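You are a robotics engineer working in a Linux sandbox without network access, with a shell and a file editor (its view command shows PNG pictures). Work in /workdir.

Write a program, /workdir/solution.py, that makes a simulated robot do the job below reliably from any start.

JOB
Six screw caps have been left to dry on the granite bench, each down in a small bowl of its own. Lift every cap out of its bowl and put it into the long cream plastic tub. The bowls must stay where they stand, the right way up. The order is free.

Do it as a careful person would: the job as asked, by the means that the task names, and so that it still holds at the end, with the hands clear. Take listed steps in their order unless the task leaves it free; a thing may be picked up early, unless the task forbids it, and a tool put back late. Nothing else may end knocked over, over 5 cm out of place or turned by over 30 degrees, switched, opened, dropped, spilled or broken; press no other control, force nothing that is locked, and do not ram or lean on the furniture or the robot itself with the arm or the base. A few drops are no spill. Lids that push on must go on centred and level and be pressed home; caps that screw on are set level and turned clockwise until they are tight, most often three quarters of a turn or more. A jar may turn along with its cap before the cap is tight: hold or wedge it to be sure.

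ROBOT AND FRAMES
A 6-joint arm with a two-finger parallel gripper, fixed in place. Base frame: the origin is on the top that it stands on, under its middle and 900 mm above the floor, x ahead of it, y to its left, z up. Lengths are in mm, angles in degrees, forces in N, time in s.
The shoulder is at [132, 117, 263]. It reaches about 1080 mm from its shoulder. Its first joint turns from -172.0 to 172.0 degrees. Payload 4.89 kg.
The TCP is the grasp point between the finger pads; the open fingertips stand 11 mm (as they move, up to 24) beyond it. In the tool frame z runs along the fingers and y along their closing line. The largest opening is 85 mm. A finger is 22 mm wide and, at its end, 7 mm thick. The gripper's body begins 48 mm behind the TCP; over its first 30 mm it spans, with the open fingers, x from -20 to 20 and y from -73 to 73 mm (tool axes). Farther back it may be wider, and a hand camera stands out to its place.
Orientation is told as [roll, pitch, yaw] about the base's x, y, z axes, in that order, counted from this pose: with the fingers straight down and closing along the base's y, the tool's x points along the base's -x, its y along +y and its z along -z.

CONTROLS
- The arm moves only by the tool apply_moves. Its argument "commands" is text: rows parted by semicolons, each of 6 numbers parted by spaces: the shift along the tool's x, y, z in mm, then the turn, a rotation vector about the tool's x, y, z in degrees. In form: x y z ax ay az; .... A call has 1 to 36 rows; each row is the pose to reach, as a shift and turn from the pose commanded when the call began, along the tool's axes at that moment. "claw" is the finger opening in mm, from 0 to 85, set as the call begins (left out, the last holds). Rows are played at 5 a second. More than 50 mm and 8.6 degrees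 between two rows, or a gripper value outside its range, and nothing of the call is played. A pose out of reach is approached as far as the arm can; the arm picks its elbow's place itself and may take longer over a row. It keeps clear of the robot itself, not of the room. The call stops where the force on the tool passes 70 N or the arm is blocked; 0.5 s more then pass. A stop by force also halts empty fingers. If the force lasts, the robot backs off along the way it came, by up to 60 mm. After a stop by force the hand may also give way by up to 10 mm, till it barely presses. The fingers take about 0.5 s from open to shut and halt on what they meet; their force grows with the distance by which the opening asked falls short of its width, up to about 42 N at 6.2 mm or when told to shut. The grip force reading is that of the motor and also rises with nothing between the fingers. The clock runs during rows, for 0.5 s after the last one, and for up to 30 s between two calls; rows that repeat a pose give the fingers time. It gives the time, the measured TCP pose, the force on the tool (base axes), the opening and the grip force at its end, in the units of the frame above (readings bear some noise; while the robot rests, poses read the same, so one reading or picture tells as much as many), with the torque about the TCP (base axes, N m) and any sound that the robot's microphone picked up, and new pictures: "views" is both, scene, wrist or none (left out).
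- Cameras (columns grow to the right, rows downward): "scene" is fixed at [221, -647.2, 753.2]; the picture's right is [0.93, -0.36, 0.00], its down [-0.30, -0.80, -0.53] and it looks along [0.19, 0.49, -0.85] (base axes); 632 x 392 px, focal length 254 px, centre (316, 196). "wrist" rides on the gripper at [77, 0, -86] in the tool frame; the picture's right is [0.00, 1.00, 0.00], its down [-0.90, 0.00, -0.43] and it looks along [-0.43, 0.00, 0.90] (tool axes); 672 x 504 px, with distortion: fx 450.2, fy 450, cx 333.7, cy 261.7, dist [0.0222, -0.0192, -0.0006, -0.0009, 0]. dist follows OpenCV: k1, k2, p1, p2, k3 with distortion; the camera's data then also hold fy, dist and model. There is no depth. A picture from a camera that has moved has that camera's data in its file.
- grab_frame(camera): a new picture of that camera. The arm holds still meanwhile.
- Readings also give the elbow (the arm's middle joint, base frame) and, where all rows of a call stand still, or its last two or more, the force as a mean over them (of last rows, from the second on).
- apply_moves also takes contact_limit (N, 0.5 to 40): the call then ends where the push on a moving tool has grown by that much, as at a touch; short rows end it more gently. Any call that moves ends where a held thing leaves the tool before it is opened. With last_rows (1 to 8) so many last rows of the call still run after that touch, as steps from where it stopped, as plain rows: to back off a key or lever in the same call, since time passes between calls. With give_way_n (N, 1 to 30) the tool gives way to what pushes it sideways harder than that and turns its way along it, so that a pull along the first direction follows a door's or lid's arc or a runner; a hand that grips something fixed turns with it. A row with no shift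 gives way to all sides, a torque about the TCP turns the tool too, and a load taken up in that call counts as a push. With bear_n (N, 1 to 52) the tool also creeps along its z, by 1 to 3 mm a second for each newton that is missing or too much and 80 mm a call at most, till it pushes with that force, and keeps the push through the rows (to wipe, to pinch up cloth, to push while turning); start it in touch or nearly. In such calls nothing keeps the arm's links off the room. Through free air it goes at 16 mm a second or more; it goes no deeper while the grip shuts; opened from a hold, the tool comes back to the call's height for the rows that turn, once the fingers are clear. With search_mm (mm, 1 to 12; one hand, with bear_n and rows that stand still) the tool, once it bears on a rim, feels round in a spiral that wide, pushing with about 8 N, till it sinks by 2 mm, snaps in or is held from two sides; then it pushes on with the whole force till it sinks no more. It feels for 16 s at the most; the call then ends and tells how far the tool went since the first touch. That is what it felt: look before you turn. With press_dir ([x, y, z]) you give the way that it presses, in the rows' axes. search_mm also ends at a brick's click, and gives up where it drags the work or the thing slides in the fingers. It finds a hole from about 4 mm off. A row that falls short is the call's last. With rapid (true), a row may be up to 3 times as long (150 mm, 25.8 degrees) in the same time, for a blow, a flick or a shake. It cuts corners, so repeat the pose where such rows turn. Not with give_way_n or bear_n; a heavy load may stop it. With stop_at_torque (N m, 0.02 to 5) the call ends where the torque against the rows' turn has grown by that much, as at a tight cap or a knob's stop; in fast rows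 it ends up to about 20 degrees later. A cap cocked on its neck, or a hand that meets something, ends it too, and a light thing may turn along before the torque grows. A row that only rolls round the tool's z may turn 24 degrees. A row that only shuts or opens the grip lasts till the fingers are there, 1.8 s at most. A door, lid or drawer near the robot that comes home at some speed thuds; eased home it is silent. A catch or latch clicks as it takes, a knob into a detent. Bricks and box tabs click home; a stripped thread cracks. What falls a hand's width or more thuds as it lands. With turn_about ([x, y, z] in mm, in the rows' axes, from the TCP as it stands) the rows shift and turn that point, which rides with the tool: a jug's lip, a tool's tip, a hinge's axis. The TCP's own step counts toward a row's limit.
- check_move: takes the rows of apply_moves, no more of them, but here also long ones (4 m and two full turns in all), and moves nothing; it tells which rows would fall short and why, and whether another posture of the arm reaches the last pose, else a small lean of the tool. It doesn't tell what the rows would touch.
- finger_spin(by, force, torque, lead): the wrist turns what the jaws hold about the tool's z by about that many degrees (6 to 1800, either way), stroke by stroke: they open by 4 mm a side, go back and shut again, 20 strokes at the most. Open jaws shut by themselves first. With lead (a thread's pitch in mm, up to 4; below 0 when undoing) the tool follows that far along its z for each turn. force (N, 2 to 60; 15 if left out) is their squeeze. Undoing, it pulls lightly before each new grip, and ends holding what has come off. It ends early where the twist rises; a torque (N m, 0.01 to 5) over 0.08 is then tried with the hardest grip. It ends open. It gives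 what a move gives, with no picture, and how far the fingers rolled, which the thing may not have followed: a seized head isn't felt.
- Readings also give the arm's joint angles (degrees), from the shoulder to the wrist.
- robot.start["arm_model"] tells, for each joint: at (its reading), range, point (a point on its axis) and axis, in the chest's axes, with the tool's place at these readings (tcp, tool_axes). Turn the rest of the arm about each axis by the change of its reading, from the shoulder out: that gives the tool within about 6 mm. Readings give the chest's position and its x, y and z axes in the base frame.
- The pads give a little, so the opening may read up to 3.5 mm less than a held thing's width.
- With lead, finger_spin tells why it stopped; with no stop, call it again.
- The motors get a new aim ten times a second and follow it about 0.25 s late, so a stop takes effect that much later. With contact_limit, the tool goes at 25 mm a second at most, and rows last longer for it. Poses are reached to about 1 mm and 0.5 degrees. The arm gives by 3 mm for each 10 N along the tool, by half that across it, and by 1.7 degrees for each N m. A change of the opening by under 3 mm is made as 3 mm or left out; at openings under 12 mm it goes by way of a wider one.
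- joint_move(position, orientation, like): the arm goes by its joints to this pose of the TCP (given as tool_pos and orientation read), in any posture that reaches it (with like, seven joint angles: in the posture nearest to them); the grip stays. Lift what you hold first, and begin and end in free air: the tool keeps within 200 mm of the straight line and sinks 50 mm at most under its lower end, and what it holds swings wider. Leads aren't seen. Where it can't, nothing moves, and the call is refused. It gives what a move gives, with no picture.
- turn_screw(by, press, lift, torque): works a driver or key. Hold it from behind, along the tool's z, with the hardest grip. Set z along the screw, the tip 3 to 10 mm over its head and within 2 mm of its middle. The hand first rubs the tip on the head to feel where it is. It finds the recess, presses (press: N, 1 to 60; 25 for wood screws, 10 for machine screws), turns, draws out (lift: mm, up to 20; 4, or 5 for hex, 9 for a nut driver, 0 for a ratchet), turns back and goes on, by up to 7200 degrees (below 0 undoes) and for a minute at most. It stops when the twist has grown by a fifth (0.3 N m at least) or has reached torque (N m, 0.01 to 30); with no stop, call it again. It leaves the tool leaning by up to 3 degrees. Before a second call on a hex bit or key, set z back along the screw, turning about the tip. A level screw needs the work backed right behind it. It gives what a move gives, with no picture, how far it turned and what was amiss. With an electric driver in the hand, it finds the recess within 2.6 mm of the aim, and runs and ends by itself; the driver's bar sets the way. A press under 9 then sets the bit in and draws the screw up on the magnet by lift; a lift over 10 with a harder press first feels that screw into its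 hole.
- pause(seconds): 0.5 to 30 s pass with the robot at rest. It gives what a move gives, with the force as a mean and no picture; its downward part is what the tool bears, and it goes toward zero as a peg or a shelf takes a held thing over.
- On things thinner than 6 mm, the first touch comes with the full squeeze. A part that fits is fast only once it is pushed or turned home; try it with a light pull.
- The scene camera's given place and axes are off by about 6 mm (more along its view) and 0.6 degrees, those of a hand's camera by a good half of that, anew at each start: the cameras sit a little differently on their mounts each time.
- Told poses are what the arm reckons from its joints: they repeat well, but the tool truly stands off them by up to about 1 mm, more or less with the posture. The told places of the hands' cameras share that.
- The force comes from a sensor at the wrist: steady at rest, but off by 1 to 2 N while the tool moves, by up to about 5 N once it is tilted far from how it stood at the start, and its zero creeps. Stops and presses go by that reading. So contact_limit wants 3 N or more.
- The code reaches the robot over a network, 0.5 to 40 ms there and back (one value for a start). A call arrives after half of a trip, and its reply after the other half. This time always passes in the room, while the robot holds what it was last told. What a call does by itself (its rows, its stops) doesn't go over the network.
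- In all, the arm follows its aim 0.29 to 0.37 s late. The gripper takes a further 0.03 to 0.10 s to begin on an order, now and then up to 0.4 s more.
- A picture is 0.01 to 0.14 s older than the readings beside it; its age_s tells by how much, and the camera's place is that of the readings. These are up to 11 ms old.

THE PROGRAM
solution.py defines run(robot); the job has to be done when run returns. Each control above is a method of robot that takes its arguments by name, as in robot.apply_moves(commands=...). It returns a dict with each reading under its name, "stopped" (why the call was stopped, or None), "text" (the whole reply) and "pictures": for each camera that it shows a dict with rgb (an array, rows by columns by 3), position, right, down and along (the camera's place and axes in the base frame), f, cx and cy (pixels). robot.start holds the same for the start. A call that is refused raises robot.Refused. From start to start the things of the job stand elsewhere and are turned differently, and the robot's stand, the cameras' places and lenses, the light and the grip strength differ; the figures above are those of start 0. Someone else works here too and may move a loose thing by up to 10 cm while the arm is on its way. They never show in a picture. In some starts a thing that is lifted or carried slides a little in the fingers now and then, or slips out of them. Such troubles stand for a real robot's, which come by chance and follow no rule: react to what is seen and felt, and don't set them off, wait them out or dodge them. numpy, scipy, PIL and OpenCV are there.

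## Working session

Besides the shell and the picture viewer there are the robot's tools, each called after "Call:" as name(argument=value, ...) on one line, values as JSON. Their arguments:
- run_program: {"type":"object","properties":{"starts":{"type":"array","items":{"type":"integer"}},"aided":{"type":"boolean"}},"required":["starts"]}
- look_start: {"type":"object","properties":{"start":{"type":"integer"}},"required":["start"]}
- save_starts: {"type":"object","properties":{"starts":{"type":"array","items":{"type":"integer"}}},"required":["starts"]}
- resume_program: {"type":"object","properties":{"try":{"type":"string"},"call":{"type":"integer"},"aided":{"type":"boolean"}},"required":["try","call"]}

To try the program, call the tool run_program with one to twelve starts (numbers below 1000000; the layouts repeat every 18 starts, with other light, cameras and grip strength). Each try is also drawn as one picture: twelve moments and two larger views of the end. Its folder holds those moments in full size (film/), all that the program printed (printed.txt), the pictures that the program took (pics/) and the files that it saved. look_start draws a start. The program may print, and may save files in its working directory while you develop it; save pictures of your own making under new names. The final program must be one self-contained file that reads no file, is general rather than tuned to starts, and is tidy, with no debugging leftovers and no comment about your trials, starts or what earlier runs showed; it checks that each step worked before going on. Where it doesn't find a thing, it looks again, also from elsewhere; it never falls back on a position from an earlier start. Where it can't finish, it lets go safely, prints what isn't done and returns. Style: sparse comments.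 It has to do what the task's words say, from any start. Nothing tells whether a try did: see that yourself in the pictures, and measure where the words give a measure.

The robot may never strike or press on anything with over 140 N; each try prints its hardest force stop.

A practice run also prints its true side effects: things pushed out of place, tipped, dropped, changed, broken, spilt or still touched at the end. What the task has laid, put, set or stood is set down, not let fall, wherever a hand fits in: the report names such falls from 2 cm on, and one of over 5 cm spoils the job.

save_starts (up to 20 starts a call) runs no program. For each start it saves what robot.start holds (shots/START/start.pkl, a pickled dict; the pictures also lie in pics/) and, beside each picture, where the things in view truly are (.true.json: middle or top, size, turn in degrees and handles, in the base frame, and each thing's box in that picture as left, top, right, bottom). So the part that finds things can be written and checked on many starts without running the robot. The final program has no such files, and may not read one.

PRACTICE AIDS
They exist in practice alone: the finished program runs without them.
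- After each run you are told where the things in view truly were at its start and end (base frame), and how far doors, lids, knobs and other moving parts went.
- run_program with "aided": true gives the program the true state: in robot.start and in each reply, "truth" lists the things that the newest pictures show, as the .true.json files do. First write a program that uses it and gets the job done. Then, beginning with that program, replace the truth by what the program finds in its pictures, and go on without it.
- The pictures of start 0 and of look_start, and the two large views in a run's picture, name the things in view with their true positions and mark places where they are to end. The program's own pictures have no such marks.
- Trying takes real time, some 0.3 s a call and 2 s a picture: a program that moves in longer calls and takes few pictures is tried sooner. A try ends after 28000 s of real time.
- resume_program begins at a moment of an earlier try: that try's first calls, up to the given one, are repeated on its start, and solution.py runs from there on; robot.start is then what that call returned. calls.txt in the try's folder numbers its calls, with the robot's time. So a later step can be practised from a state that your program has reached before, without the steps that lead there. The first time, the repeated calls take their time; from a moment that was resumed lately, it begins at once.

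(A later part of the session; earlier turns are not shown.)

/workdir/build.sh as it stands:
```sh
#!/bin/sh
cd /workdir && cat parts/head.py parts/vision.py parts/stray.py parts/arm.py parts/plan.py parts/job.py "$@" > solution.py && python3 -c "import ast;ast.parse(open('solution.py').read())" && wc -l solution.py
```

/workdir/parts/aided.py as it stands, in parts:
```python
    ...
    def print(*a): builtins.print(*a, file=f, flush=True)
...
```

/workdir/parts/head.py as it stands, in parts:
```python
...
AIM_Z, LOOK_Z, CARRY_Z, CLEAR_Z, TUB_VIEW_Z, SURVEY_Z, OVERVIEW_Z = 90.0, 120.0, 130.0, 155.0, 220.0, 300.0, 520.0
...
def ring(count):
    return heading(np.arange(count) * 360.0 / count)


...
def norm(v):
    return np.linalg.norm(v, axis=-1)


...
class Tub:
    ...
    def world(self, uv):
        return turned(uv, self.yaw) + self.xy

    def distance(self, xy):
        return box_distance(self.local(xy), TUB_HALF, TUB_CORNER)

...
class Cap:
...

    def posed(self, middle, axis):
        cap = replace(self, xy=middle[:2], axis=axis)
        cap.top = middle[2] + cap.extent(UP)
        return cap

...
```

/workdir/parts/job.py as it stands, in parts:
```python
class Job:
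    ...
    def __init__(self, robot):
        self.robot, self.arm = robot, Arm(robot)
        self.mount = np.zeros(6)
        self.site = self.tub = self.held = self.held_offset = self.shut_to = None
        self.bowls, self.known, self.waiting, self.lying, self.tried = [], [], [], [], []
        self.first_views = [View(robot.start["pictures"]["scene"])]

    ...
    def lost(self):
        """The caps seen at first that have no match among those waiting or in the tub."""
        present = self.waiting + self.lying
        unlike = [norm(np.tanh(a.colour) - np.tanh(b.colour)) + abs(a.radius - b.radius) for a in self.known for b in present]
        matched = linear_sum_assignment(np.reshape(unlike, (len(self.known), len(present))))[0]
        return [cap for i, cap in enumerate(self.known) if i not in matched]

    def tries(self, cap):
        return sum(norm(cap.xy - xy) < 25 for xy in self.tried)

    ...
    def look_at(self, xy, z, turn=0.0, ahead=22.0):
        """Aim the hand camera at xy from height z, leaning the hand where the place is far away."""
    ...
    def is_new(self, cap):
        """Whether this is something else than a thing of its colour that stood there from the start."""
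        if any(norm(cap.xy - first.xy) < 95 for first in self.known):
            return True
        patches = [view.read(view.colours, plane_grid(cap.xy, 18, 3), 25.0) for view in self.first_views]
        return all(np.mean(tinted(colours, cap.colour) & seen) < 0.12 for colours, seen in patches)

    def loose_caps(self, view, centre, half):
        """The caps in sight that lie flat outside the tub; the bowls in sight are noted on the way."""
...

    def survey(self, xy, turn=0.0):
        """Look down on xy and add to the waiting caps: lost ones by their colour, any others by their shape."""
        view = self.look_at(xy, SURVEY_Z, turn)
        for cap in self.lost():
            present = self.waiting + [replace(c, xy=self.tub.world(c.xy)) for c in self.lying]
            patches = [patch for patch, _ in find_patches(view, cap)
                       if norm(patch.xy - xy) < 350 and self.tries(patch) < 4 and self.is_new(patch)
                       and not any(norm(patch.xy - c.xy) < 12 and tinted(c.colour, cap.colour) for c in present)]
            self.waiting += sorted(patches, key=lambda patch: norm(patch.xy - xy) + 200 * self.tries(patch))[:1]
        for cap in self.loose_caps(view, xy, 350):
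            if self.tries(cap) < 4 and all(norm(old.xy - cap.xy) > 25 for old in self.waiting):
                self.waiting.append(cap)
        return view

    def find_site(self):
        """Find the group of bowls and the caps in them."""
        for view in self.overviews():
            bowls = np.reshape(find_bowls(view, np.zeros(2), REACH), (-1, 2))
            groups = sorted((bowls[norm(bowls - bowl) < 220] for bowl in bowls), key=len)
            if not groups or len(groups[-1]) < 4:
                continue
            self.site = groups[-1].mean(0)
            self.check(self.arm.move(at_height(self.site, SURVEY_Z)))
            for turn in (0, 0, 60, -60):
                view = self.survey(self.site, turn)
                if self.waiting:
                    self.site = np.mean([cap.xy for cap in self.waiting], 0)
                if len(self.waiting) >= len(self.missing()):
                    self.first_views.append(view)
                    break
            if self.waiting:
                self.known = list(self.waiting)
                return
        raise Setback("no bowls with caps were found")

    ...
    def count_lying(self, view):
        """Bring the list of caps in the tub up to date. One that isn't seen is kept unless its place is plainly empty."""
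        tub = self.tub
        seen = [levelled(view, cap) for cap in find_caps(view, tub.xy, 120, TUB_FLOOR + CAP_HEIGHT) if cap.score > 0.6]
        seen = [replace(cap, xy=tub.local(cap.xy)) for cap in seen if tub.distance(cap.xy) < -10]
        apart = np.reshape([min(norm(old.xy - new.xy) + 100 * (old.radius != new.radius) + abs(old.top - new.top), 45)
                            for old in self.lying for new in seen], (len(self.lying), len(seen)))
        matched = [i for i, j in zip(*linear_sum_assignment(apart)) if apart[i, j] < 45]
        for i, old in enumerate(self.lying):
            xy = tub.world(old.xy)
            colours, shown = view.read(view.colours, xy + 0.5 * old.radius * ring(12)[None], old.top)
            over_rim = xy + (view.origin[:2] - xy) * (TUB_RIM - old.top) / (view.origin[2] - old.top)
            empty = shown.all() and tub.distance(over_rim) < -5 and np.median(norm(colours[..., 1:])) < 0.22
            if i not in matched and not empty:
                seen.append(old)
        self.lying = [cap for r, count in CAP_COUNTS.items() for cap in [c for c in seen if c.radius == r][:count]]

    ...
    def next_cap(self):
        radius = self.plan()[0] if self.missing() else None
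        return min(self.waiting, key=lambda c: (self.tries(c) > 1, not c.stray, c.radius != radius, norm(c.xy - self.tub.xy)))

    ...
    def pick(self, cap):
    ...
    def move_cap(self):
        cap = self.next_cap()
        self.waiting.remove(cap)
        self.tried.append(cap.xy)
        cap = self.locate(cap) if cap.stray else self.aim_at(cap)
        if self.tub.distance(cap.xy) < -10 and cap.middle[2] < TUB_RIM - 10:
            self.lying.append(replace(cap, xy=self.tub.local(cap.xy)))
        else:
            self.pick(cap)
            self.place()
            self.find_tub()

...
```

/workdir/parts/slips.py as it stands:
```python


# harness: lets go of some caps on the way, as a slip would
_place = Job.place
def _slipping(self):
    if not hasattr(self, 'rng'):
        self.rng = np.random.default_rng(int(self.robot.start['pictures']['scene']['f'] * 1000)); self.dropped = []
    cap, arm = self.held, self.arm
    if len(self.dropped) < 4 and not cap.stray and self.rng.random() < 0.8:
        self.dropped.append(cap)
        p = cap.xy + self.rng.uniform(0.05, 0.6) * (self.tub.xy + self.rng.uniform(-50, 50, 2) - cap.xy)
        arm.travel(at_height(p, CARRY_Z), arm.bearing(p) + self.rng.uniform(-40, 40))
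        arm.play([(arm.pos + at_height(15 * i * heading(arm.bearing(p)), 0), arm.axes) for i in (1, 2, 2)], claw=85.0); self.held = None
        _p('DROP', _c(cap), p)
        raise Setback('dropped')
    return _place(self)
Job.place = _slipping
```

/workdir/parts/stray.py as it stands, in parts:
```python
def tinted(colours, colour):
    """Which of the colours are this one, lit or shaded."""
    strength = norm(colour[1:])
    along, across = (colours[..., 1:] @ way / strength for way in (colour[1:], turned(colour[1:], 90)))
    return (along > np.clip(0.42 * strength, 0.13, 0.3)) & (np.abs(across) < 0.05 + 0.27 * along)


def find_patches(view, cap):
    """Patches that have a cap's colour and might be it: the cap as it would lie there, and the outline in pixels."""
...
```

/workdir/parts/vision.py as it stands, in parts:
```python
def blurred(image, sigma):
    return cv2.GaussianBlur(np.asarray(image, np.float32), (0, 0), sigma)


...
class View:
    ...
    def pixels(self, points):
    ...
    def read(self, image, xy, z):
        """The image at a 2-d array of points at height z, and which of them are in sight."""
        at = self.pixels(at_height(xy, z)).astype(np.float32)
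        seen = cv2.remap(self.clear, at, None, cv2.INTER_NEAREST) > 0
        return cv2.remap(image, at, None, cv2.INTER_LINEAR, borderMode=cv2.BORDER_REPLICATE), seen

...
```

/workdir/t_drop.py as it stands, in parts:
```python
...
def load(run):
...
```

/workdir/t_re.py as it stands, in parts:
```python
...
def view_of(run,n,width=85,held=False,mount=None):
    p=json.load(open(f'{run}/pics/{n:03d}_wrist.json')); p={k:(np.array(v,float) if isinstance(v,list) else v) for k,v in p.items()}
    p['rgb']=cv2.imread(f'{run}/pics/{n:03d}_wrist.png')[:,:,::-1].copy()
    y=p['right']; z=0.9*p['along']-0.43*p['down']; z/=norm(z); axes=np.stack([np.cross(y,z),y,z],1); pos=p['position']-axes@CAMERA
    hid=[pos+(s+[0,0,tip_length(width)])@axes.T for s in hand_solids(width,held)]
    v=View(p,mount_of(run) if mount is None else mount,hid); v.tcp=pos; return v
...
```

```bash
cd /workdir && cat > t_x.py <<'E'
exec(open('t_re.py').read())
run='runs/013_start307'
files=sorted(glob.glob(run+'/pics/*wrist.png')); ns=[int(f.split('/')[-1].split('_')[0]) for f in files][-6:-1]
col=np.array([-0.46,0.36,-0.33]); tiles=[]; c=np.array([814,-113,12.])
for n in ns:
    v=view_of(run,n); m=blurred(tinted(v.colours,col)*v.clear,1.0)>0.45
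    im=np.ascontiguousarray(v.picture['rgb'][:,:,::-1]); im2=im.copy(); im2[m]=(255,0,255); k=[]
    for I in (im,im2):
        p=v.pixels(c).astype(int); s=int(40*450/norm(c-v.origin)); I=cv2.copyMakeBorder(I,600,600,600,600,cv2.BORDER_CONSTANT); p=p+600
        k.append(cv2.resize(I[p[1]-s:p[1]+s,p[0]-s:p[0]+s],(200,200)))
    tiles.append(np.vstack(k))
    cs,_=v.read(v.colours,c[:2]+np.array([0.3,0.7,0.95,1.3])[:,None,None]*18*ring(24),19.); print(n,np.median(cs,1).ravel())
cv2.imwrite('v/x.png',np.hstack(tiles))
E
python3 t_x.py
```

```text
288 [-0.43  0.07  0.01 -0.52  0.05  0.03 -0.4   0.18 -0.15 -0.31  0.03 -0.12]
290 [-1.07  0.29 -0.05 -1.07  0.38 -0.07 -0.55  0.19 -0.25 -0.34  0.01 -0.17]
292 [-0.57  0.13 -0.02 -0.65  0.08  0.02 -0.36  0.18 -0.2  -0.32  0.06 -0.17]
294 [-0.67  0.17 -0.08 -0.93  0.14 -0.02 -0.58  0.23 -0.25 -0.37  0.06 -0.2 ]
298 [-0.56  0.12 -0.03 -0.62  0.11 -0.01 -0.42  0.17 -0.14 -0.2   0.02 -0.1 ]
```

View /workdir/v/x.png

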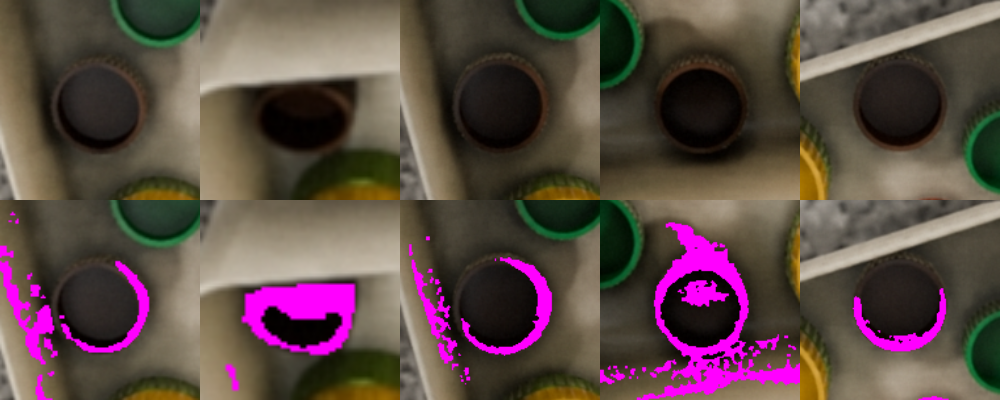

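```bash
cd /workdir && python3 - <<'E'
s=open('parts/job.py').read()
def sub(a,b,new):
    global s
    i=s.index(a); j=s.index(b,i); s=s[:i]+new+s[j:]
sub('    def survey','    def find_site','''    def survey(self, xy, turn=0.0):
        """Look down on xy and add to the waiting caps: flat ones by their shape, lost ones also by their colour."""
        view = self.look_at(xy, SURVEY_Z, turn)
        for cap in self.loose_caps(view, xy, 350):
            if self.misses(cap) % 2 == 0 and all(norm(old.xy - cap.xy) > 25 for old in self.waiting):
                self.waiting.append(cap)
        for cap in self.lost():
            present = self.waiting + [replace(c, xy=self.tub.world(c.xy)) for c in self.lying]
            patches = [patch for patch, _ in find_patches(view, cap)
                       if norm(patch.xy - xy) < 350 and self.misses(patch) < 4 and self.is_new(patch)
                       and not any(norm(patch.xy - c.xy) < 20 and c.resembles(cap) for c in present)]
            self.waiting += sorted(patches, key=lambda patch: norm(patch.xy - xy) + 200 * self.misses(patch))[:1]
        return view

''')
s=s.replace("def tries(self, cap)","def misses(self, cap)").replace("self.tried","self.missed")
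s=s.replace("(self.tries(c) > 1, not c.stray, c.radius != radius,","(self.misses(c) > 1, c in self.known, c.radius != radius,")
s=s.replace("            self.pick(cap)\n","            self.pick(cap)\n            self.missed.pop()\n")
s=s.replace("empty = shown.all() and tub.distance(over_rim) < -5 and np.median(norm(colours[..., 1:])) < 0.22","""bare = np.median(norm(colours[..., 1:])) < 0.22 and np.median(colours[..., 0]) > -0.3
            empty = bare and shown.all() and tub.distance(over_rim) < -5""")
open('parts/job.py','w').write(s)
s=open('parts/head.py').read()
s=s.replace('''    def posed(self''','''    def resembles(self, other):
        return self.colour[1:] @ other.colour[1:] > 0.8 * norm(self.colour[1:]) * norm(other.colour[1:])

    def posed(self''')
open('parts/head.py','w').write(s)
s=open('parts/slips.py').read()
s=s.replace("len(self.dropped) < 4 and not cap.stray and self.rng.random() < 0.8","len(self.dropped) < 4 and not self.just and self.rng.random() < 0.85").replace("self.dropped = []","self.dropped = []; self.just = False").replace("self.dropped.append(cap)","self.dropped.append(cap); self.just = True").replace("    return _place(self)","    self.just = False\n    return _place(self)").replace("uniform(0.05, 0.6)","uniform(0.15, 0.6)")
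open('parts/slips.py','w').write(s)
E
cat > t_end.py <<'E'
import sys,re
for run in sys.argv[1:]:
    L=[l for l in open(run+'/dbg.txt') if l.startswith(('DROP','locate','pick','way_out','survey RAISED'))]
    print(run[-3:],' | '.join(re.sub(r'\s+',' ',re.sub(r"np.float64|array|[\(\)',]|Setback|top|\.\d\b",'',l.strip()))[:48] for l in L if not l.startswith('way_out [0. 0.]')))
E
./build.sh parts/trace.py parts/slips.py
```

```text
1064 solution.py
```

Call:
run_program(starts=[301,306,311,313,316,317], aided=true)

```text
start 301: the program ran to its end; ended at 470 s after 203 calls; force stops 0; side effects: none; picture: runs/014_start301/film.png
truly, at the start (base frame, mm): strawberry jam jar lid middle [301.0, -237.0, 15.0], turned -45.0 degrees; food tub middle [589.0, -722.0, 30.0], turned 139.0 degrees; peanut butter jar lid middle [400.0, -336.0, 15.0], turned -45.0 degrees; sweetener bottle cap middle [205.0, -332.0, 15.0], turned -45.0 degrees; honey bottle cap middle [304.0, -431.0, 15.0], turned -45.0 degrees; soy sauce bottle cap middle [403.0, -530.0, 15.0], turned -45.0 degrees; fabric softener bottle cap middle [499.0, -435.0, 15.0], turned -45.0 degrees; bowl middle [400.0, -336.0, 26.0], turned -45.0 degrees; bowl middle [301.0, -237.0, 26.0], turned -45.0 degrees; bowl middle [304.0, -431.0, 24.0], turned -45.0 degrees; bowl middle [205.0, -332.0, 24.0], turned -45.0 degrees; bowl middle [499.0, -435.0, 26.0], turned -45.0 degrees; bowl middle [403.0, -530.0, 26.0], turned -45.0 degrees; bowl middle [163.0, -502.0, 27.0], turned -45.0 degrees; boiled potato middle [302.0, -621.0, 25.0], turned -42.0 degrees; saucer middle [290.0, -643.0, 11.0], turned -45.0 degrees
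truly, at the end (base frame, mm): strawberry jam jar lid middle [580.0, -690.0, 12.0], turned 37.0 degrees; food tub middle [589.0, -722.0, 30.0], turned 139.0 degrees; peanut butter jar lid middle [598.0, -762.0, 12.0], turned 4.0 degrees; sweetener bottle cap middle [533.0, -678.0, 12.0], turned 3.0 degrees; honey bottle cap middle [542.0, -722.0, 12.0], turned -116.0 degrees; soy sauce bottle cap middle [630.0, -714.0, 12.0], turned 50.0 degrees; fabric softener bottle cap middle [651.0, -764.0, 12.0], turned -175.0 degrees; bowl middle [400.0, -336.0, 26.0], turned -45.0 degrees; bowl middle [301.0, -237.0, 26.0], turned -45.0 degrees; bowl middle [304.0, -431.0, 24.0], turned -45.0 degrees; bowl middle [205.0, -332.0, 24.0], turned -45.0 degrees; bowl middle [499.0, -435.0, 26.0], turned -45.0 degrees; bowl middle [403.0, -530.0, 26.0], turned -45.0 degrees; bowl middle [163.0, -502.0, 27.0], turned -45.0 degrees; boiled potato middle [302.0, -621.0, 25.0], turned -42.0 degrees; saucer middle [290.0, -643.0, 11.0], turned -45.0 degrees
truly, parts that move: kitchen scale tare button slides from 0 (shut) to 2 (open) mm: -0 at the start, -0 to -0 on the way, -0 at the end
Looking again: dropped.
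Looking again: dropped.
Looking again: a cap was not where it had been seen.
Looking again: dropped.
Looking again: dropped.
All six caps are in the tub.

start 306: the program ran to its end; ended at 459 s after 196 calls; force stops 0; side effects: none; picture: runs/014_start306/film.png
truly, at the start (base frame, mm): strawberry jam jar lid middle [265.0, -202.0, 15.0], turned -45.0 degrees; food tub middle [680.0, -704.0, 30.0], turned 100.0 degrees; peanut butter jar lid middle [364.0, -301.0, 15.0], turned -45.0 degrees; sweetener bottle cap middle [170.0, -297.0, 15.0], turned -45.0 degrees; honey bottle cap middle [269.0, -396.0, 15.0], turned -45.0 degrees; soy sauce bottle cap middle [368.0, -495.0, 15.0], turned -45.0 degrees; fabric softener bottle cap middle [463.0, -400.0, 15.0], turned -45.0 degrees; potato ricer ram middle [-14.0, -622.0, 241.0], slid to -0.0 (shut 0.0, open 83.0); potato ricer lever middle [-72.0, -631.0, 395.0], turned to -0.0 degrees (shut 0.0, open 95.0); oiling dauber middle [0.0, -438.0, 33.0], turned -45.0 degrees; glass middle [-35.0, -346.0, 55.0], turned -45.0 degrees; oil dish middle [-64.0, -488.0, 18.0], turned -45.0 degrees; bowl middle [127.0, -467.0, 27.0], turned -45.0 degrees; strawberry middle [-216.0, -558.0, 20.0], turned 162.0 degrees; bowl middle [-226.0, -580.0, 37.0], turned -45.0 degrees; bowl middle [170.0, -297.0, 24.0], turned -45.0 degrees
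truly, at the end (base frame, mm): food tub middle [680.0, -705.0, 30.0], turned 100.0 degrees; soy sauce bottle cap middle [705.0, -660.0, 12.0], turned 9.0 degrees; fabric softener bottle cap middle [667.0, -634.0, 12.0], turned -48.0 degrees; bowl middle [364.0, -301.0, 26.0], turned -45.0 degrees; bowl middle [269.0, -396.0, 24.0], turned -45.0 degrees; bowl middle [265.0, -202.0, 26.0], turned -45.0 degrees; bowl middle [170.0, -297.0, 24.0], turned -45.0 degrees; bowl middle [463.0, -400.0, 26.0], turned -45.0 degrees; bowl middle [368.0, -495.0, 26.0], turned -45.0 degrees; bowl middle [127.0, -467.0, 27.0], turned -45.0 degrees; boiled potato middle [266.0, -586.0, 25.0], turned -42.0 degrees; glass middle [-35.0, -346.0, 55.0], turned -45.0 degrees; oiling dauber middle [0.0, -438.0, 33.0], turned -45.0 degrees; saucer middle [255.0, -608.0, 11.0], turned -45.0 degrees; boiled potato middle [247.0, -626.0, 24.0], turned -47.0 degrees; potato ricer ram middle [-14.0, -622.0, 241.0], slid to -0.0 (shut 0.0, open 83.0)
truly, parts that move: potato ricer ram slides from 0 (shut) to 83 (open) mm: -0 at the start, -0 to -0 on the way, -0 at the end; potato ricer lever turns from 0 (shut) to 95 (open) degrees: -0 at the start, -0 to -0 on the way, -0 at the end; kitchen scale tare button slides from 0 (shut) to 2 (open) mm: -0 at the start, -0 to -0 on the way, -0 at the end
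Looking again: dropped.
Looking again: dropped.
Looking again: dropped.
Looking again: dropped.
All six caps are in the tub.

start 311: the program ran to its end; ended at 447 s after 197 calls; force stops 0; side effects: none; picture: runs/014_start311/film.png
truly, at the start (base frame, mm): strawberry jam jar lid middle [265.0, -202.0, 15.0], turned -45.0 degrees; food tub middle [590.0, -663.0, 30.0], turned 75.0 degrees; peanut butter jar lid middle [364.0, -301.0, 15.0], turned -45.0 degrees; sweetener bottle cap middle [170.0, -297.0, 15.0], turned -45.0 degrees; honey bottle cap middle [269.0, -396.0, 15.0], turned -45.0 degrees; soy sauce bottle cap middle [368.0, -495.0, 15.0], turned -45.0 degrees; fabric softener bottle cap middle [463.0, -400.0, 15.0], turned -45.0 degrees; bowl middle [265.0, -202.0, 26.0], turned -45.0 degrees; bowl middle [364.0, -301.0, 26.0], turned -45.0 degrees; bowl middle [463.0, -400.0, 26.0], turned -45.0 degrees
truly, at the end (base frame, mm): strawberry jam jar lid middle [603.0, -692.0, 12.0], turned 21.0 degrees; food tub middle [590.0, -663.0, 30.0], turned 75.0 degrees; peanut butter jar lid middle [576.0, -636.0, 12.0], turned -64.0 degrees; sweetener bottle cap middle [571.0, -732.0, 12.0], turned -27.0 degrees; honey bottle cap middle [608.0, -594.0, 12.0], turned 17.0 degrees; soy sauce bottle cap middle [547.0, -694.0, 12.0], turned -2.0 degrees; fabric softener bottle cap middle [632.0, -634.0, 12.0], turned -24.0 degrees; bowl middle [364.0, -301.0, 26.0], turned -45.0 degrees; bowl middle [269.0, -396.0, 24.0], turned -45.0 degrees; bowl middle [265.0, -202.0, 26.0], turned -45.0 degrees; bowl middle [170.0, -297.0, 24.0], turned -45.0 degrees; bowl middle [463.0, -400.0, 26.0], turned -45.0 degrees; bowl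 middle [368.0, -495.0, 26.0], turned -45.0 degrees; bowl middle [127.0, -467.0, 27.0], turned -45.0 degrees; boiled potato middle [266.0, -586.0, 25.0], turned -42.0 degrees; glass middle [-35.0, -346.0, 55.0], turned -45.0 degrees
truly, parts that move: kitchen scale tare button slides from 0 (shut) to 2 (open) mm: -0 at the start, -0 to -0 on the way, -0 at the end
Looking again: dropped.
Looking again: dropped.
Looking again: dropped.
Looking again: dropped.
Looking again: a cap was not where it had been seen.
All six caps are in the tub.

start 313: the program ran to its end; ended at 650 s after 288 calls; force stops 0; side effects: fabric softener bottle/cap was dropped, not set down; fabric softener bottle cap was let fall 10 cm into its place; picture: runs/014_start313/film.png
truly, at the start (base frame, mm): strawberry jam jar lid middle [265.0, -201.0, 15.0], turned -45.0 degrees; food tub middle [563.0, -615.0, 30.0], turned 17.0 degrees; peanut butter jar lid middle [364.0, -300.0, 15.0], turned -45.0 degrees; sweetener bottle cap middle [170.0, -297.0, 15.0], turned -45.0 degrees; honey bottle cap middle [269.0, -396.0, 15.0], turned -45.0 degrees; soy sauce bottle cap middle [368.0, -495.0, 15.0], turned -45.0 degrees; fabric softener bottle cap middle [463.0, -399.0, 15.0], turned -45.0 degrees; bowl middle [368.0, -495.0, 26.0], turned -45.0 degrees; bowl middle [269.0, -396.0, 24.0], turned -45.0 degrees; bowl middle [463.0, -399.0, 26.0], turned -45.0 degrees; bowl middle [364.0, -300.0, 26.0], turned -45.0 degrees; boiled potato middle [267.0, -586.0, 25.0], turned -42.0 degrees; boiled potato middle [247.0, -625.0, 24.0], turned -47.0 degrees; saucer middle [255.0, -608.0, 11.0], turned -45.0 degrees; bowl middle [127.0, -467.0, 27.0], turned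 -45.0 degrees; bowl middle [170.0, -297.0, 24.0], turned -45.0 degrees
truly, at the end (base frame, mm): strawberry jam jar lid middle [349.0, -417.0, 8.0], turned 27.0 degrees; food tub middle [563.0, -616.0, 30.0], turned 17.0 degrees; peanut butter jar lid middle [545.0, -646.0, 12.0], turned -73.0 degrees; sweetener bottle cap middle [501.0, -628.0, 12.0], turned 60.0 degrees; honey bottle cap middle [606.0, -636.0, 12.0], turned -59.0 degrees; soy sauce bottle cap middle [519.0, -596.0, 12.0], turned -176.0 degrees; fabric softener bottle cap middle [522.0, -485.0, 8.0], turned 101.0 degrees; mill crank middle [111.0, -901.0, 254.0], turned to -5.6 degrees (shut 0.0, open 360.0); papaya piece middle [64.0, -827.0, 19.0], turned -45.0 degrees; papaya piece middle [36.0, -856.0, 19.0], turned -45.0 degrees; saucer middle [50.0, -841.0, 11.0], turned -45.0 degrees; saucer middle [255.0, -608.0, 11.0], turned -45.0 degrees; boiled potato middle [267.0, -586.0, 25.0], turned -42.0 degrees; coffee bean cup middle [396.0, -735.0, 40.0], turned -45.0 degrees; bowl middle [127.0, -467.0, 27.0], turned -45.0 degrees; sweet potato middle [403.0, -939.0, 18.0], turned -40.0 degrees
truly, parts that move: kitchen scale tare button slides from 0 (shut) to 2 (open) mm: -0 at the start, -0 to -0 on the way, -0 at the end; potato ricer ram slides from 0 (shut) to 83 (open) mm: -0 at the start, -0 to -0 on the way, 0 at the end; mill crank turns from 0 (shut) to 360 (open) degrees: -5.6 at the start, -5.6 to -5.6 on the way, -5.6 at the end
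Looking again: dropped.
Looking again: the fingers met something above the cap.
Looking again: dropped.
Looking again: dropped.
Looking again: the fingers didn't close on the cap.
Looking again: the fingers met something above the cap.
Looking again: dropped.
Looking again: a stray cap could not be made out.
Looking again: the fingers met something above the cap.
Looking again: the fingers met something above the cap.
Looking again: a stray cap could not be made out.
Looking again: a cap was not where it had been seen.
Looking again: the arm stopped: stopped in row 13: the arm was blocked (forearm on something outside); the commanded pose is now the measured one.
Looking again: the arm stopped: stopped in row 6: the arm was blocked (forearm on something outside); the commanded pose is now the measured one.
Looking again: the arm stopped: stopped in row 6: the arm was blocked (forearm on something outside); the commanded pose is now the measured one.
Looking again: the arm stopped: stopped in row 6: the arm was blocked (forearm on something outside); the commanded pose is now the measured one.
Giving up: too many attempts failed.
Not done: 2 of the six caps are not in the tub.

start 316: the program ran to its end; ended at 615 s after 272 calls; force stops 0; side effects: none; picture: runs/014_start316/film.png
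truly, at the start (base frame, mm): strawberry jam jar lid middle [301.0, -237.0, 15.0], turned -45.0 degrees; food tub middle [677.0, -723.0, 30.0], turned 128.0 degrees; peanut butter jar lid middle [400.0, -336.0, 15.0], turned -45.0 degrees; sweetener bottle cap middle [205.0, -332.0, 15.0], turned -45.0 degrees; honey bottle cap middle [304.0, -431.0, 15.0], turned -45.0 degrees; soy sauce bottle cap middle [403.0, -530.0, 15.0], turned -45.0 degrees; fabric softener bottle cap middle [499.0, -435.0, 15.0], turned -45.0 degrees
truly, at the end (base frame, mm): strawberry jam jar lid middle [682.0, -694.0, 12.0], turned -21.0 degrees; food tub middle [677.0, -724.0, 30.0], turned 128.0 degrees; peanut butter jar lid middle [509.0, -431.0, 31.0], turned -22.0 degrees; sweetener bottle cap middle [732.0, -765.0, 12.0], turned -135.0 degrees; honey bottle cap middle [633.0, -668.0, 12.0], turned -4.0 degrees; soy sauce bottle cap middle [629.0, -714.0, 12.0], turned 50.0 degrees; fabric softener bottle cap middle [498.0, -435.0, 15.0], turned -45.0 degrees; bowl middle [499.0, -435.0, 26.0], turned -45.0 degrees; bowl middle [400.0, -336.0, 26.0], turned -45.0 degrees; bowl middle [403.0, -530.0, 26.0], turned -45.0 degrees; bowl middle [304.0, -431.0, 24.0], turned -45.0 degrees; bowl middle [301.0, -237.0, 26.0], turned -45.0 degrees; bowl middle [205.0, -332.0, 24.0], turned -45.0 degrees; saucer middle [290.0, -643.0, 11.0], turned -45.0 degrees; bowl middle [163.0, -502.0, 27.0], turned -45.0 degrees
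truly, parts that move: kitchen scale tare button slides from 0 (shut) to 2 (open) mm: -0 at the start, -0 to -0 on the way, -0 at the end; mill crank turns from 0 (shut) to 360 (open) degrees: -0 at the start, -0 to -0 on the way, -0 at the end; potato ricer ram slides from 0 (shut) to 83 (open) mm: 0 at the start, 0 to 0 on the way, 0 at the end
Looking again: dropped.
Looking again: a stray cap could not be made out.
Looking again: a stray cap could not be made out.
Looking again: the arm stopped: stopped in row 12: the arm was blocked (forearm on something outside); the commanded pose is now the measured one.
Looking again: the arm stopped: stopped in row 6: the arm was blocked (forearm on something outside); the commanded pose is now the measured one.
Looking again: the arm stopped: stopped in row 5: the arm was blocked (forearm on something outside); the commanded pose is now the measured one.
Looking again: a stray cap could not be made out.
Looking again: a stray cap could not be made out.
Looking again: a stray cap could not be made out.
Looking again: dropped.
Looking again: a cap was not where it had been seen.
Looking again: a stray cap could not be made out.
Looking again: dropped.
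Looking again: a stray cap could not be made out.
Looking again: dropped.
Looking again: a stray cap could not be made out.
Giving up: too many attempts failed.
Not done: 2 of the six caps are not in the tub.

start 317: the program ran to its end; ended at 461 s after 196 calls; force stops 0; side effects: none; picture: runs/014_start317/film.png
truly, at the start (base frame, mm): strawberry jam jar lid middle [301.0, -237.0, 15.0], turned -45.0 degrees; food tub middle [643.0, -636.0, 30.0], turned 87.0 degrees; peanut butter jar lid middle [400.0, -336.0, 15.0], turned -45.0 degrees; sweetener bottle cap middle [205.0, -332.0, 15.0], turned -45.0 degrees; honey bottle cap middle [304.0, -431.0, 15.0], turned -45.0 degrees; soy sauce bottle cap middle [403.0, -530.0, 15.0], turned -45.0 degrees; fabric softener bottle cap middle [499.0, -435.0, 15.0], turned -45.0 degrees; bowl middle [400.0, -336.0, 26.0], turned -45.0 degrees
truly, at the end (base frame, mm): strawberry jam jar lid middle [662.0, -664.0, 12.0], turned 8.0 degrees; food tub middle [644.0, -637.0, 30.0], turned 87.0 degrees; peanut butter jar lid middle [624.0, -613.0, 12.0], turned 150.0 degrees; sweetener bottle cap middle [641.0, -708.0, 12.0], turned -31.0 degrees; honey bottle cap middle [647.0, -565.0, 12.0], turned 38.0 degrees; soy sauce bottle cap middle [677.0, -605.0, 12.0], turned -158.0 degrees; fabric softener bottle cap middle [609.0, -677.0, 12.0], turned -3.0 degrees; bowl middle [398.0, -337.0, 26.0], turned -45.0 degrees; bowl middle [304.0, -431.0, 24.0], turned -45.0 degrees; bowl middle [301.0, -237.0, 26.0], turned -45.0 degrees; bowl middle [205.0, -332.0, 24.0], turned -45.0 degrees; bowl middle [499.0, -435.0, 26.0], turned -45.0 degrees; bowl middle [403.0, -530.0, 26.0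], turned -45.0 degrees; bowl middle [163.0, -502.0, 27.0], turned -45.0 degrees; boiled potato middle [302.0, -621.0, 25.0], turned -42.0 degrees; glass middle [0.0, -382.0, 55.0], turned -45.0 degrees
truly, parts that move: kitchen scale tare button slides from 0 (shut) to 2 (open) mm: -0 at the start, -0 to -0 on the way, -0 at the end
Looking again: dropped.
Looking again: dropped.
Looking again: dropped.
Looking again: dropped.
All six caps are in the tub.
```

```bash
cd /workdir && for s in 313 316; do echo == $s; grep "^DROP\|^locate\|^pick\|^survey\|blocked\|^way_out \[[^0]" runs/014_start$s/dbg.txt | grep -v "^survey RAISED" | python3 -c "
import sys,re
for l in sys.stdin:
    l=re.sub(r'np.float64|array|Setback|top','',l.strip())
    if l.startswith('survey'):
        caps=re.findall(r\"'(.*?)'\",l); st=re.findall('True|False',l); l='  S '+'; '.join(c+('*' if s=='True' else '') for c,s in list(zip(caps,st))[-2:])+' n=%d'%len(caps)
    print(re.sub(r'\.\d\b|[()]','',l)[:110])
"; done
```

```text
== 313
  S r18 [ 465 -403] 22 s0.91; r18 [ 369 -501] 22 s0.90 n=5
  S r18 [ 465 -403] 22 s0.91; r18 [ 369 -501] 22 s0.90 n=5
  S r18 [ 369 -501] 22 s0.90; r29 [ 265 -205] 30 s0.93 n=6
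pick 'r18 [ 366 -495] 22 s0.94', 35, [ 0,  0, 22]
DROP r18 [ 366 -495] 22 s0.94 [ 410 -517]
  S r29 [ 265 -205] 30 s0.93; r18 [ 363 -495] 2 s0.75 n=6
pick RAISED 'the fingers met something above the cap'
  S r29 [ 265 -205] 30 s0.93; r18 [ 362.  -492] 22 s0.90* n=6
locate 'r18 [ 361 -491] 27 s0.96', [ 361, -491,   18], 'tilt 3'
pick 'r18 [ 361 -491] 27 s0.96', 34, [ 0. ,  0, 21]
pick 'r18 [ 462 -400] 22 s0.88', 35, [ 0,  0, 22]
DROP r18 [ 462 -400] 22 s0.88 [ 497 -449]
  S r29 [ 361 -302] 29 s0.92; r29 [ 265 -205] 30 s0.93 n=4
pick 'r29 [ 363 -301] 22 s0.98', 57, [-0, -0, 19]
pick 'r29 [ 263 -201] 22 s0.89', 57, [ 0, -0, 21. ]
DROP r29 [ 263 -201] 22 s0.89 [ 361.  -381]
  S r18 [ 267 -397] 31 s0.93; r29 [ 343 -417] 30 s0.93* n=3
locate 'r29 [ 344 -416] 56 s0.81', [ 344, -416,   29], 'tilt 52'
pick RAISED "the fingers didn't close on the cap"
  S r18 [ 267 -397] 31 s0.93; r29 [ 346.  -413] 30 s0.93* n=3
locate 'r29 [ 347 -417] 21 s0.79', [ 347, -417,   12. ], 'tilt 3'
pick RAISED 'the fingers met something above the cap'
  S r18 [ 267 -397] 31 s0.93; r29 [ 346 -413] 30 s0.93* n=3
pick 'r18 [ 277 -401] 22 s0.96', 35, [ 0,  0, 22]
pick 'r18 [ 168 -297] 22 s0.96', 35, [-0. ,  0, 22]
DROP r18 [ 168 -297] 22 s0.96 [ 333 -453]
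  S r18 [ 333 -455. ] 28 s0.97*; r18 [ 453 -809. ] 22 s0.90* n=3
locate RAISED 'a stray cap could not be made out'
  S r29 [ 346 -413] 30 s0.93*; r18 [ 333 -455. ] 28 s0.97* n=2
locate 'r18 [ 327 -447] 74 s0.92', [ 327, -447,   55], 'tilt 50'
pick 'r18 [ 327 -447] 74 s0.92', 36, [ 0, -0, 20]
locate 'r29 [ 347 -417] 20 s0.81', [ 347, -417,   10], 'tilt 4'
pick RAISED 'the fingers met something above the cap'
  S r29 [ 346 -413] 30 s0.93* n=1
locate 'r29 [ 347 -417] 21 s0.83', [ 347, -417,   11], 'tilt 5'
pick RAISED 'the fingers met something above the cap'
  S  n=0
  S  n=0
  S  n=0
  S  n=0
  S r18 [ 465 -629] 22 s0.90* n=1
locate RAISED 'a stray cap could not be made out'
  S r29 [ 265 -583] 22 s0.73 n=1
  S r18 [  62 -817] 22 s0.90* n=1
play t604 [121, -782, 186] [0, 0, -85] F[-0, -0, 0] w85 {'claw': 85} sped in row 13: the arm was blocked forea
locate RAISED 'the arm sped: sped in row 13: the arm was blocked forearm on something outside; the commanded p
  S r18 [  39 -850] 22 s0.90* n=1
play t619 [110, -784, 251] [-0, -0, -87] F[-1, -0, 0] w85 {'claw': 85} sped in row 6: the arm was blocked fore
locate RAISED 'the arm sped: sped in row 6: the arm was blocked forearm on something outside; the commanded po
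  S r18 [  69 -822] 22 s0.90* n=1
play t634 [112, -782, 239] [-0, 0, -86] F[-0, -0, 0] w85 {'claw': 85} sped in row 6: the arm was blocked forea
locate RAISED 'the arm sped: sped in row 6: the arm was blocked forearm on something outside; the commanded po
  S r18 [  40 -850] 22 s0.90* n=1
play t649 [109, -780, 256] [-0, -0, -87] F[-0, -0, -0] w85 {'claw': 85} sped in row 6: the arm was blocked for
locate RAISED 'the arm sped: sped in row 6: the arm was blocked forearm on something outside; the commanded po
== 316
  S r18 [ 400 -524] 22 s0.89; r29 [ 298 -230] 22 s0.87 n=6
pick 'r29 [ 398 -334] 22 s0.97', 57, [ 0. ,  0, 19]
DROP r29 [ 398 -334] 22 s0.97 [ 471 -461]
  S r29 [ 298 -230] 22 s0.87; r29 [ 294 -636] 26 s0.96* n=6
locate RAISED 'a stray cap could not be made out'
  S r29 [ 298 -230] 22 s0.87; r29 [ 291 -640] 26 s0.96* n=6
locate RAISED 'a stray cap could not be made out'
  S r29 [ 298 -230] 22 s0.87; r29 [  86.  -876] 26 s0.96* n=6
play t132 [163, -814, 199] [-0, 0, -82] F[0, 0, 0] w84 {'claw': 85} sped in row 12: the arm was blocked forear
locate RAISED 'the arm sped: sped in row 12: the arm was blocked forearm on something outside; the commanded p
  S r29 [ 298 -230] 22 s0.87; r29 [  96 -859. ] 26 s0.96* n=6
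play t149 [155, -810, 246] [-0, -0, -83] F[0, 0, -0] w84 {'claw': 85} sped in row 6: the arm was blocked forea
locate RAISED 'the arm sped: sped in row 6: the arm was blocked forearm on something outside; the commanded po
  S r29 [ 298 -230] 22 s0.87; r29 [  68 -885] 26 s0.96* n=6
play t167 [148, -799, 271] [-0, -0, -84] F[0, 0, -0] w84 {'claw': 85} sped in row 5: the arm was blocked forea
locate RAISED 'the arm sped: sped in row 5: the arm was blocked forearm on something outside; the commanded po
  S r29 [ 298 -230] 22 s0.87; r29 [ 462.  -863] 26 s0.96* n=6
locate RAISED 'a stray cap could not be made out'
  S r29 [ 298 -230] 22 s0.87; r29 [ 444 -813] 26 s0.96* n=6
locate RAISED 'a stray cap could not be made out'
  S r29 [ 298 -230] 22 s0.87; r29 [ 454 -813. ] 26 s0.96* n=6
locate RAISED 'a stray cap could not be made out'
  S r29 [ 298 -230] 22 s0.87; r29 [ 449 -796] 26 s0.96* n=6
pick 'r18 [ 402 -529] 22 s0.96', 35, [ 0,  0. , 22]
pick 'r29 [ 299 -235] 22 s0.97', 57, [ 0,  0, 19]
DROP r29 [ 299 -235] 22 s0.97 [ 467 -446]
  S r29 [ 449 -796] 26 s0.96*; r29 [ 490 -442] 22 s0.87* n=5
locate 'r29 [ 484 -439] 64 s0.99', [ 484, -439,   35], 'tilt 60'
pick 'r29 [ 484 -439] 64 s0.99', 57, [-0,  0. , 16]
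  S r29 [ 449 -796] 26 s0.96*; r18 [ 518. -402.] 22 s0.90* n=4
locate RAISED 'a stray cap could not be made out'
  S r18 [ 301 -423. ] 27 s0.95; r29 [ 449 -796] 26 s0.96* n=3
pick 'r18 [ 303 -430] 22 s0.96', 35, [ 0, -0. , 22]
DROP r18 [ 303 -430] 22 s0.96 [ 500 -546]
  S r18 [ 513 -565] 22 s0.89; r18 [ 524 -456. ] 22 s0.90* n=4
pick 'r18 [ 515 -567. ] 16 s0.97', 35, [-0, -0. , 22]
locate RAISED 'a stray cap could not be made out'
  S r18 [ 203 -325] 22 s0.97; r29 [ 449 -796] 26 s0.96* n=2
pick 'r18 [ 204 -331] 22 s0.95', 35, [ 0. , -0, 22]
DROP r18 [ 204 -331] 22 s0.95 [ 392 -477]
  S r18 [ 397 -523] 28 s0.92; r18 [ 507 -401] 22 s0.90* n=3
pick 'r18 [ 398 -525] 22 s0.97', 35, [ 0, -0. , 22]
locate RAISED 'a stray cap could not be made out'
```

View /workdir/runs/014_start313/film.png

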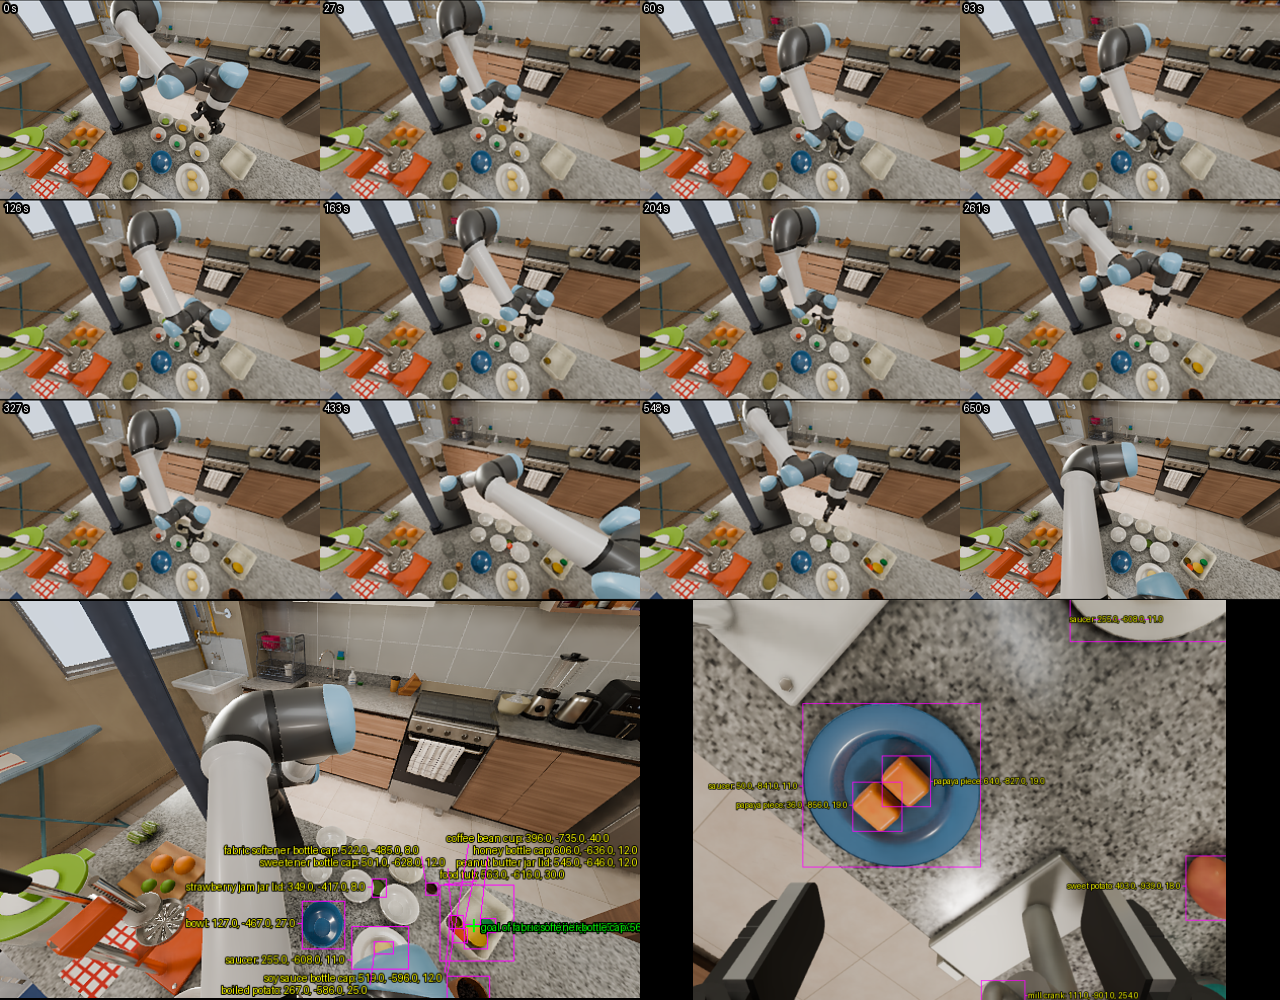

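```bash
cd /workdir && cat > t_x.py <<'E'
exec(open('t_re.py').read())
def surveys(run):
    out=[]
    for f in sorted(glob.glob(run+'/pics/*wrist.json'))[1:]:
        p=json.load(open(f))
        if p['position'][2]>360: out.append(int(f.split('/')[-1].split('_')[0]))
    return out
def crop(v,c,col,half=45):
    m=blurred(tinted(v.colours,col)*v.clear,1.0)>0.45
    im=np.ascontiguousarray(v.picture['rgb'][:,:,::-1]); im2=im.copy(); im2[m]=(255,0,255); k=[]
    for I in (im,im2):
        p=v.pixels(c).astype(int); s=int(half*450/norm(c-v.origin)); I=cv2.copyMakeBorder(I,900,900,900,900,cv2.BORDER_CONSTANT); p=(p+900).clip(s,2200)
        k.append(cv2.resize(I[p[1]-s:p[1]+s,p[0]-s:p[0]+s],(140,140)))
    return np.vstack(k)
def colour_at(v,c,r): 
    cs,_=v.read(v.colours,c[:2]+np.array([0.3,0.6])[:,None,None]*r*ring(24),c[2]); return np.median(cs.reshape(-1,3),0)
if __name__=='__main__':
    rows=[]
    for run,ref,tgt,idx in (('runs/014_start313',(463,-399,22.),(522,-485,15.),(2,5,6,13,14,15,16,17)),('runs/014_start316',(400,-336,22.),(294,-636,25.),(0,1,2,3,4,9,10,11))):
        S=surveys(run); V=[view_of(run,S[i]) for i in idx]; col=colour_at(view_of(run,S[0]),np.array(ref),18); print('ref',col,len(S))
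        print([colour_at(v,np.array(tgt),18) for v in V][:5])
        rows.append(np.hstack([crop(v,np.array(tgt),col) for v in V]))
    cv2.imwrite('v/x.png',np.vstack(rows))
E
python3 t_x.py
```

```text
ref [-0.38  0.38 -0.41] 23
[array([-0.06, -0.01, -0.01], dtype=float32), array([-0.06, -0.01, -0.  ], dtype=float32), array([-0.55,  0.17, -0.1 ], dtype=float32), array([-0.75,  0.37, -0.31], dtype=float32), array([-0.85,  0.35, -0.37], dtype=float32)]
ref [-0.    0.15 -0.44] 17
[array([-0.59,  0.01, -0.03], dtype=float32), array([-0.58,  0.01, -0.04], dtype=float32), array([ 0.01,  0.09, -0.29], dtype=float32), array([ 0.04,  0.12, -0.35], dtype=float32), array([ 0.03,  0.12, -0.34], dtype=float32)]
```

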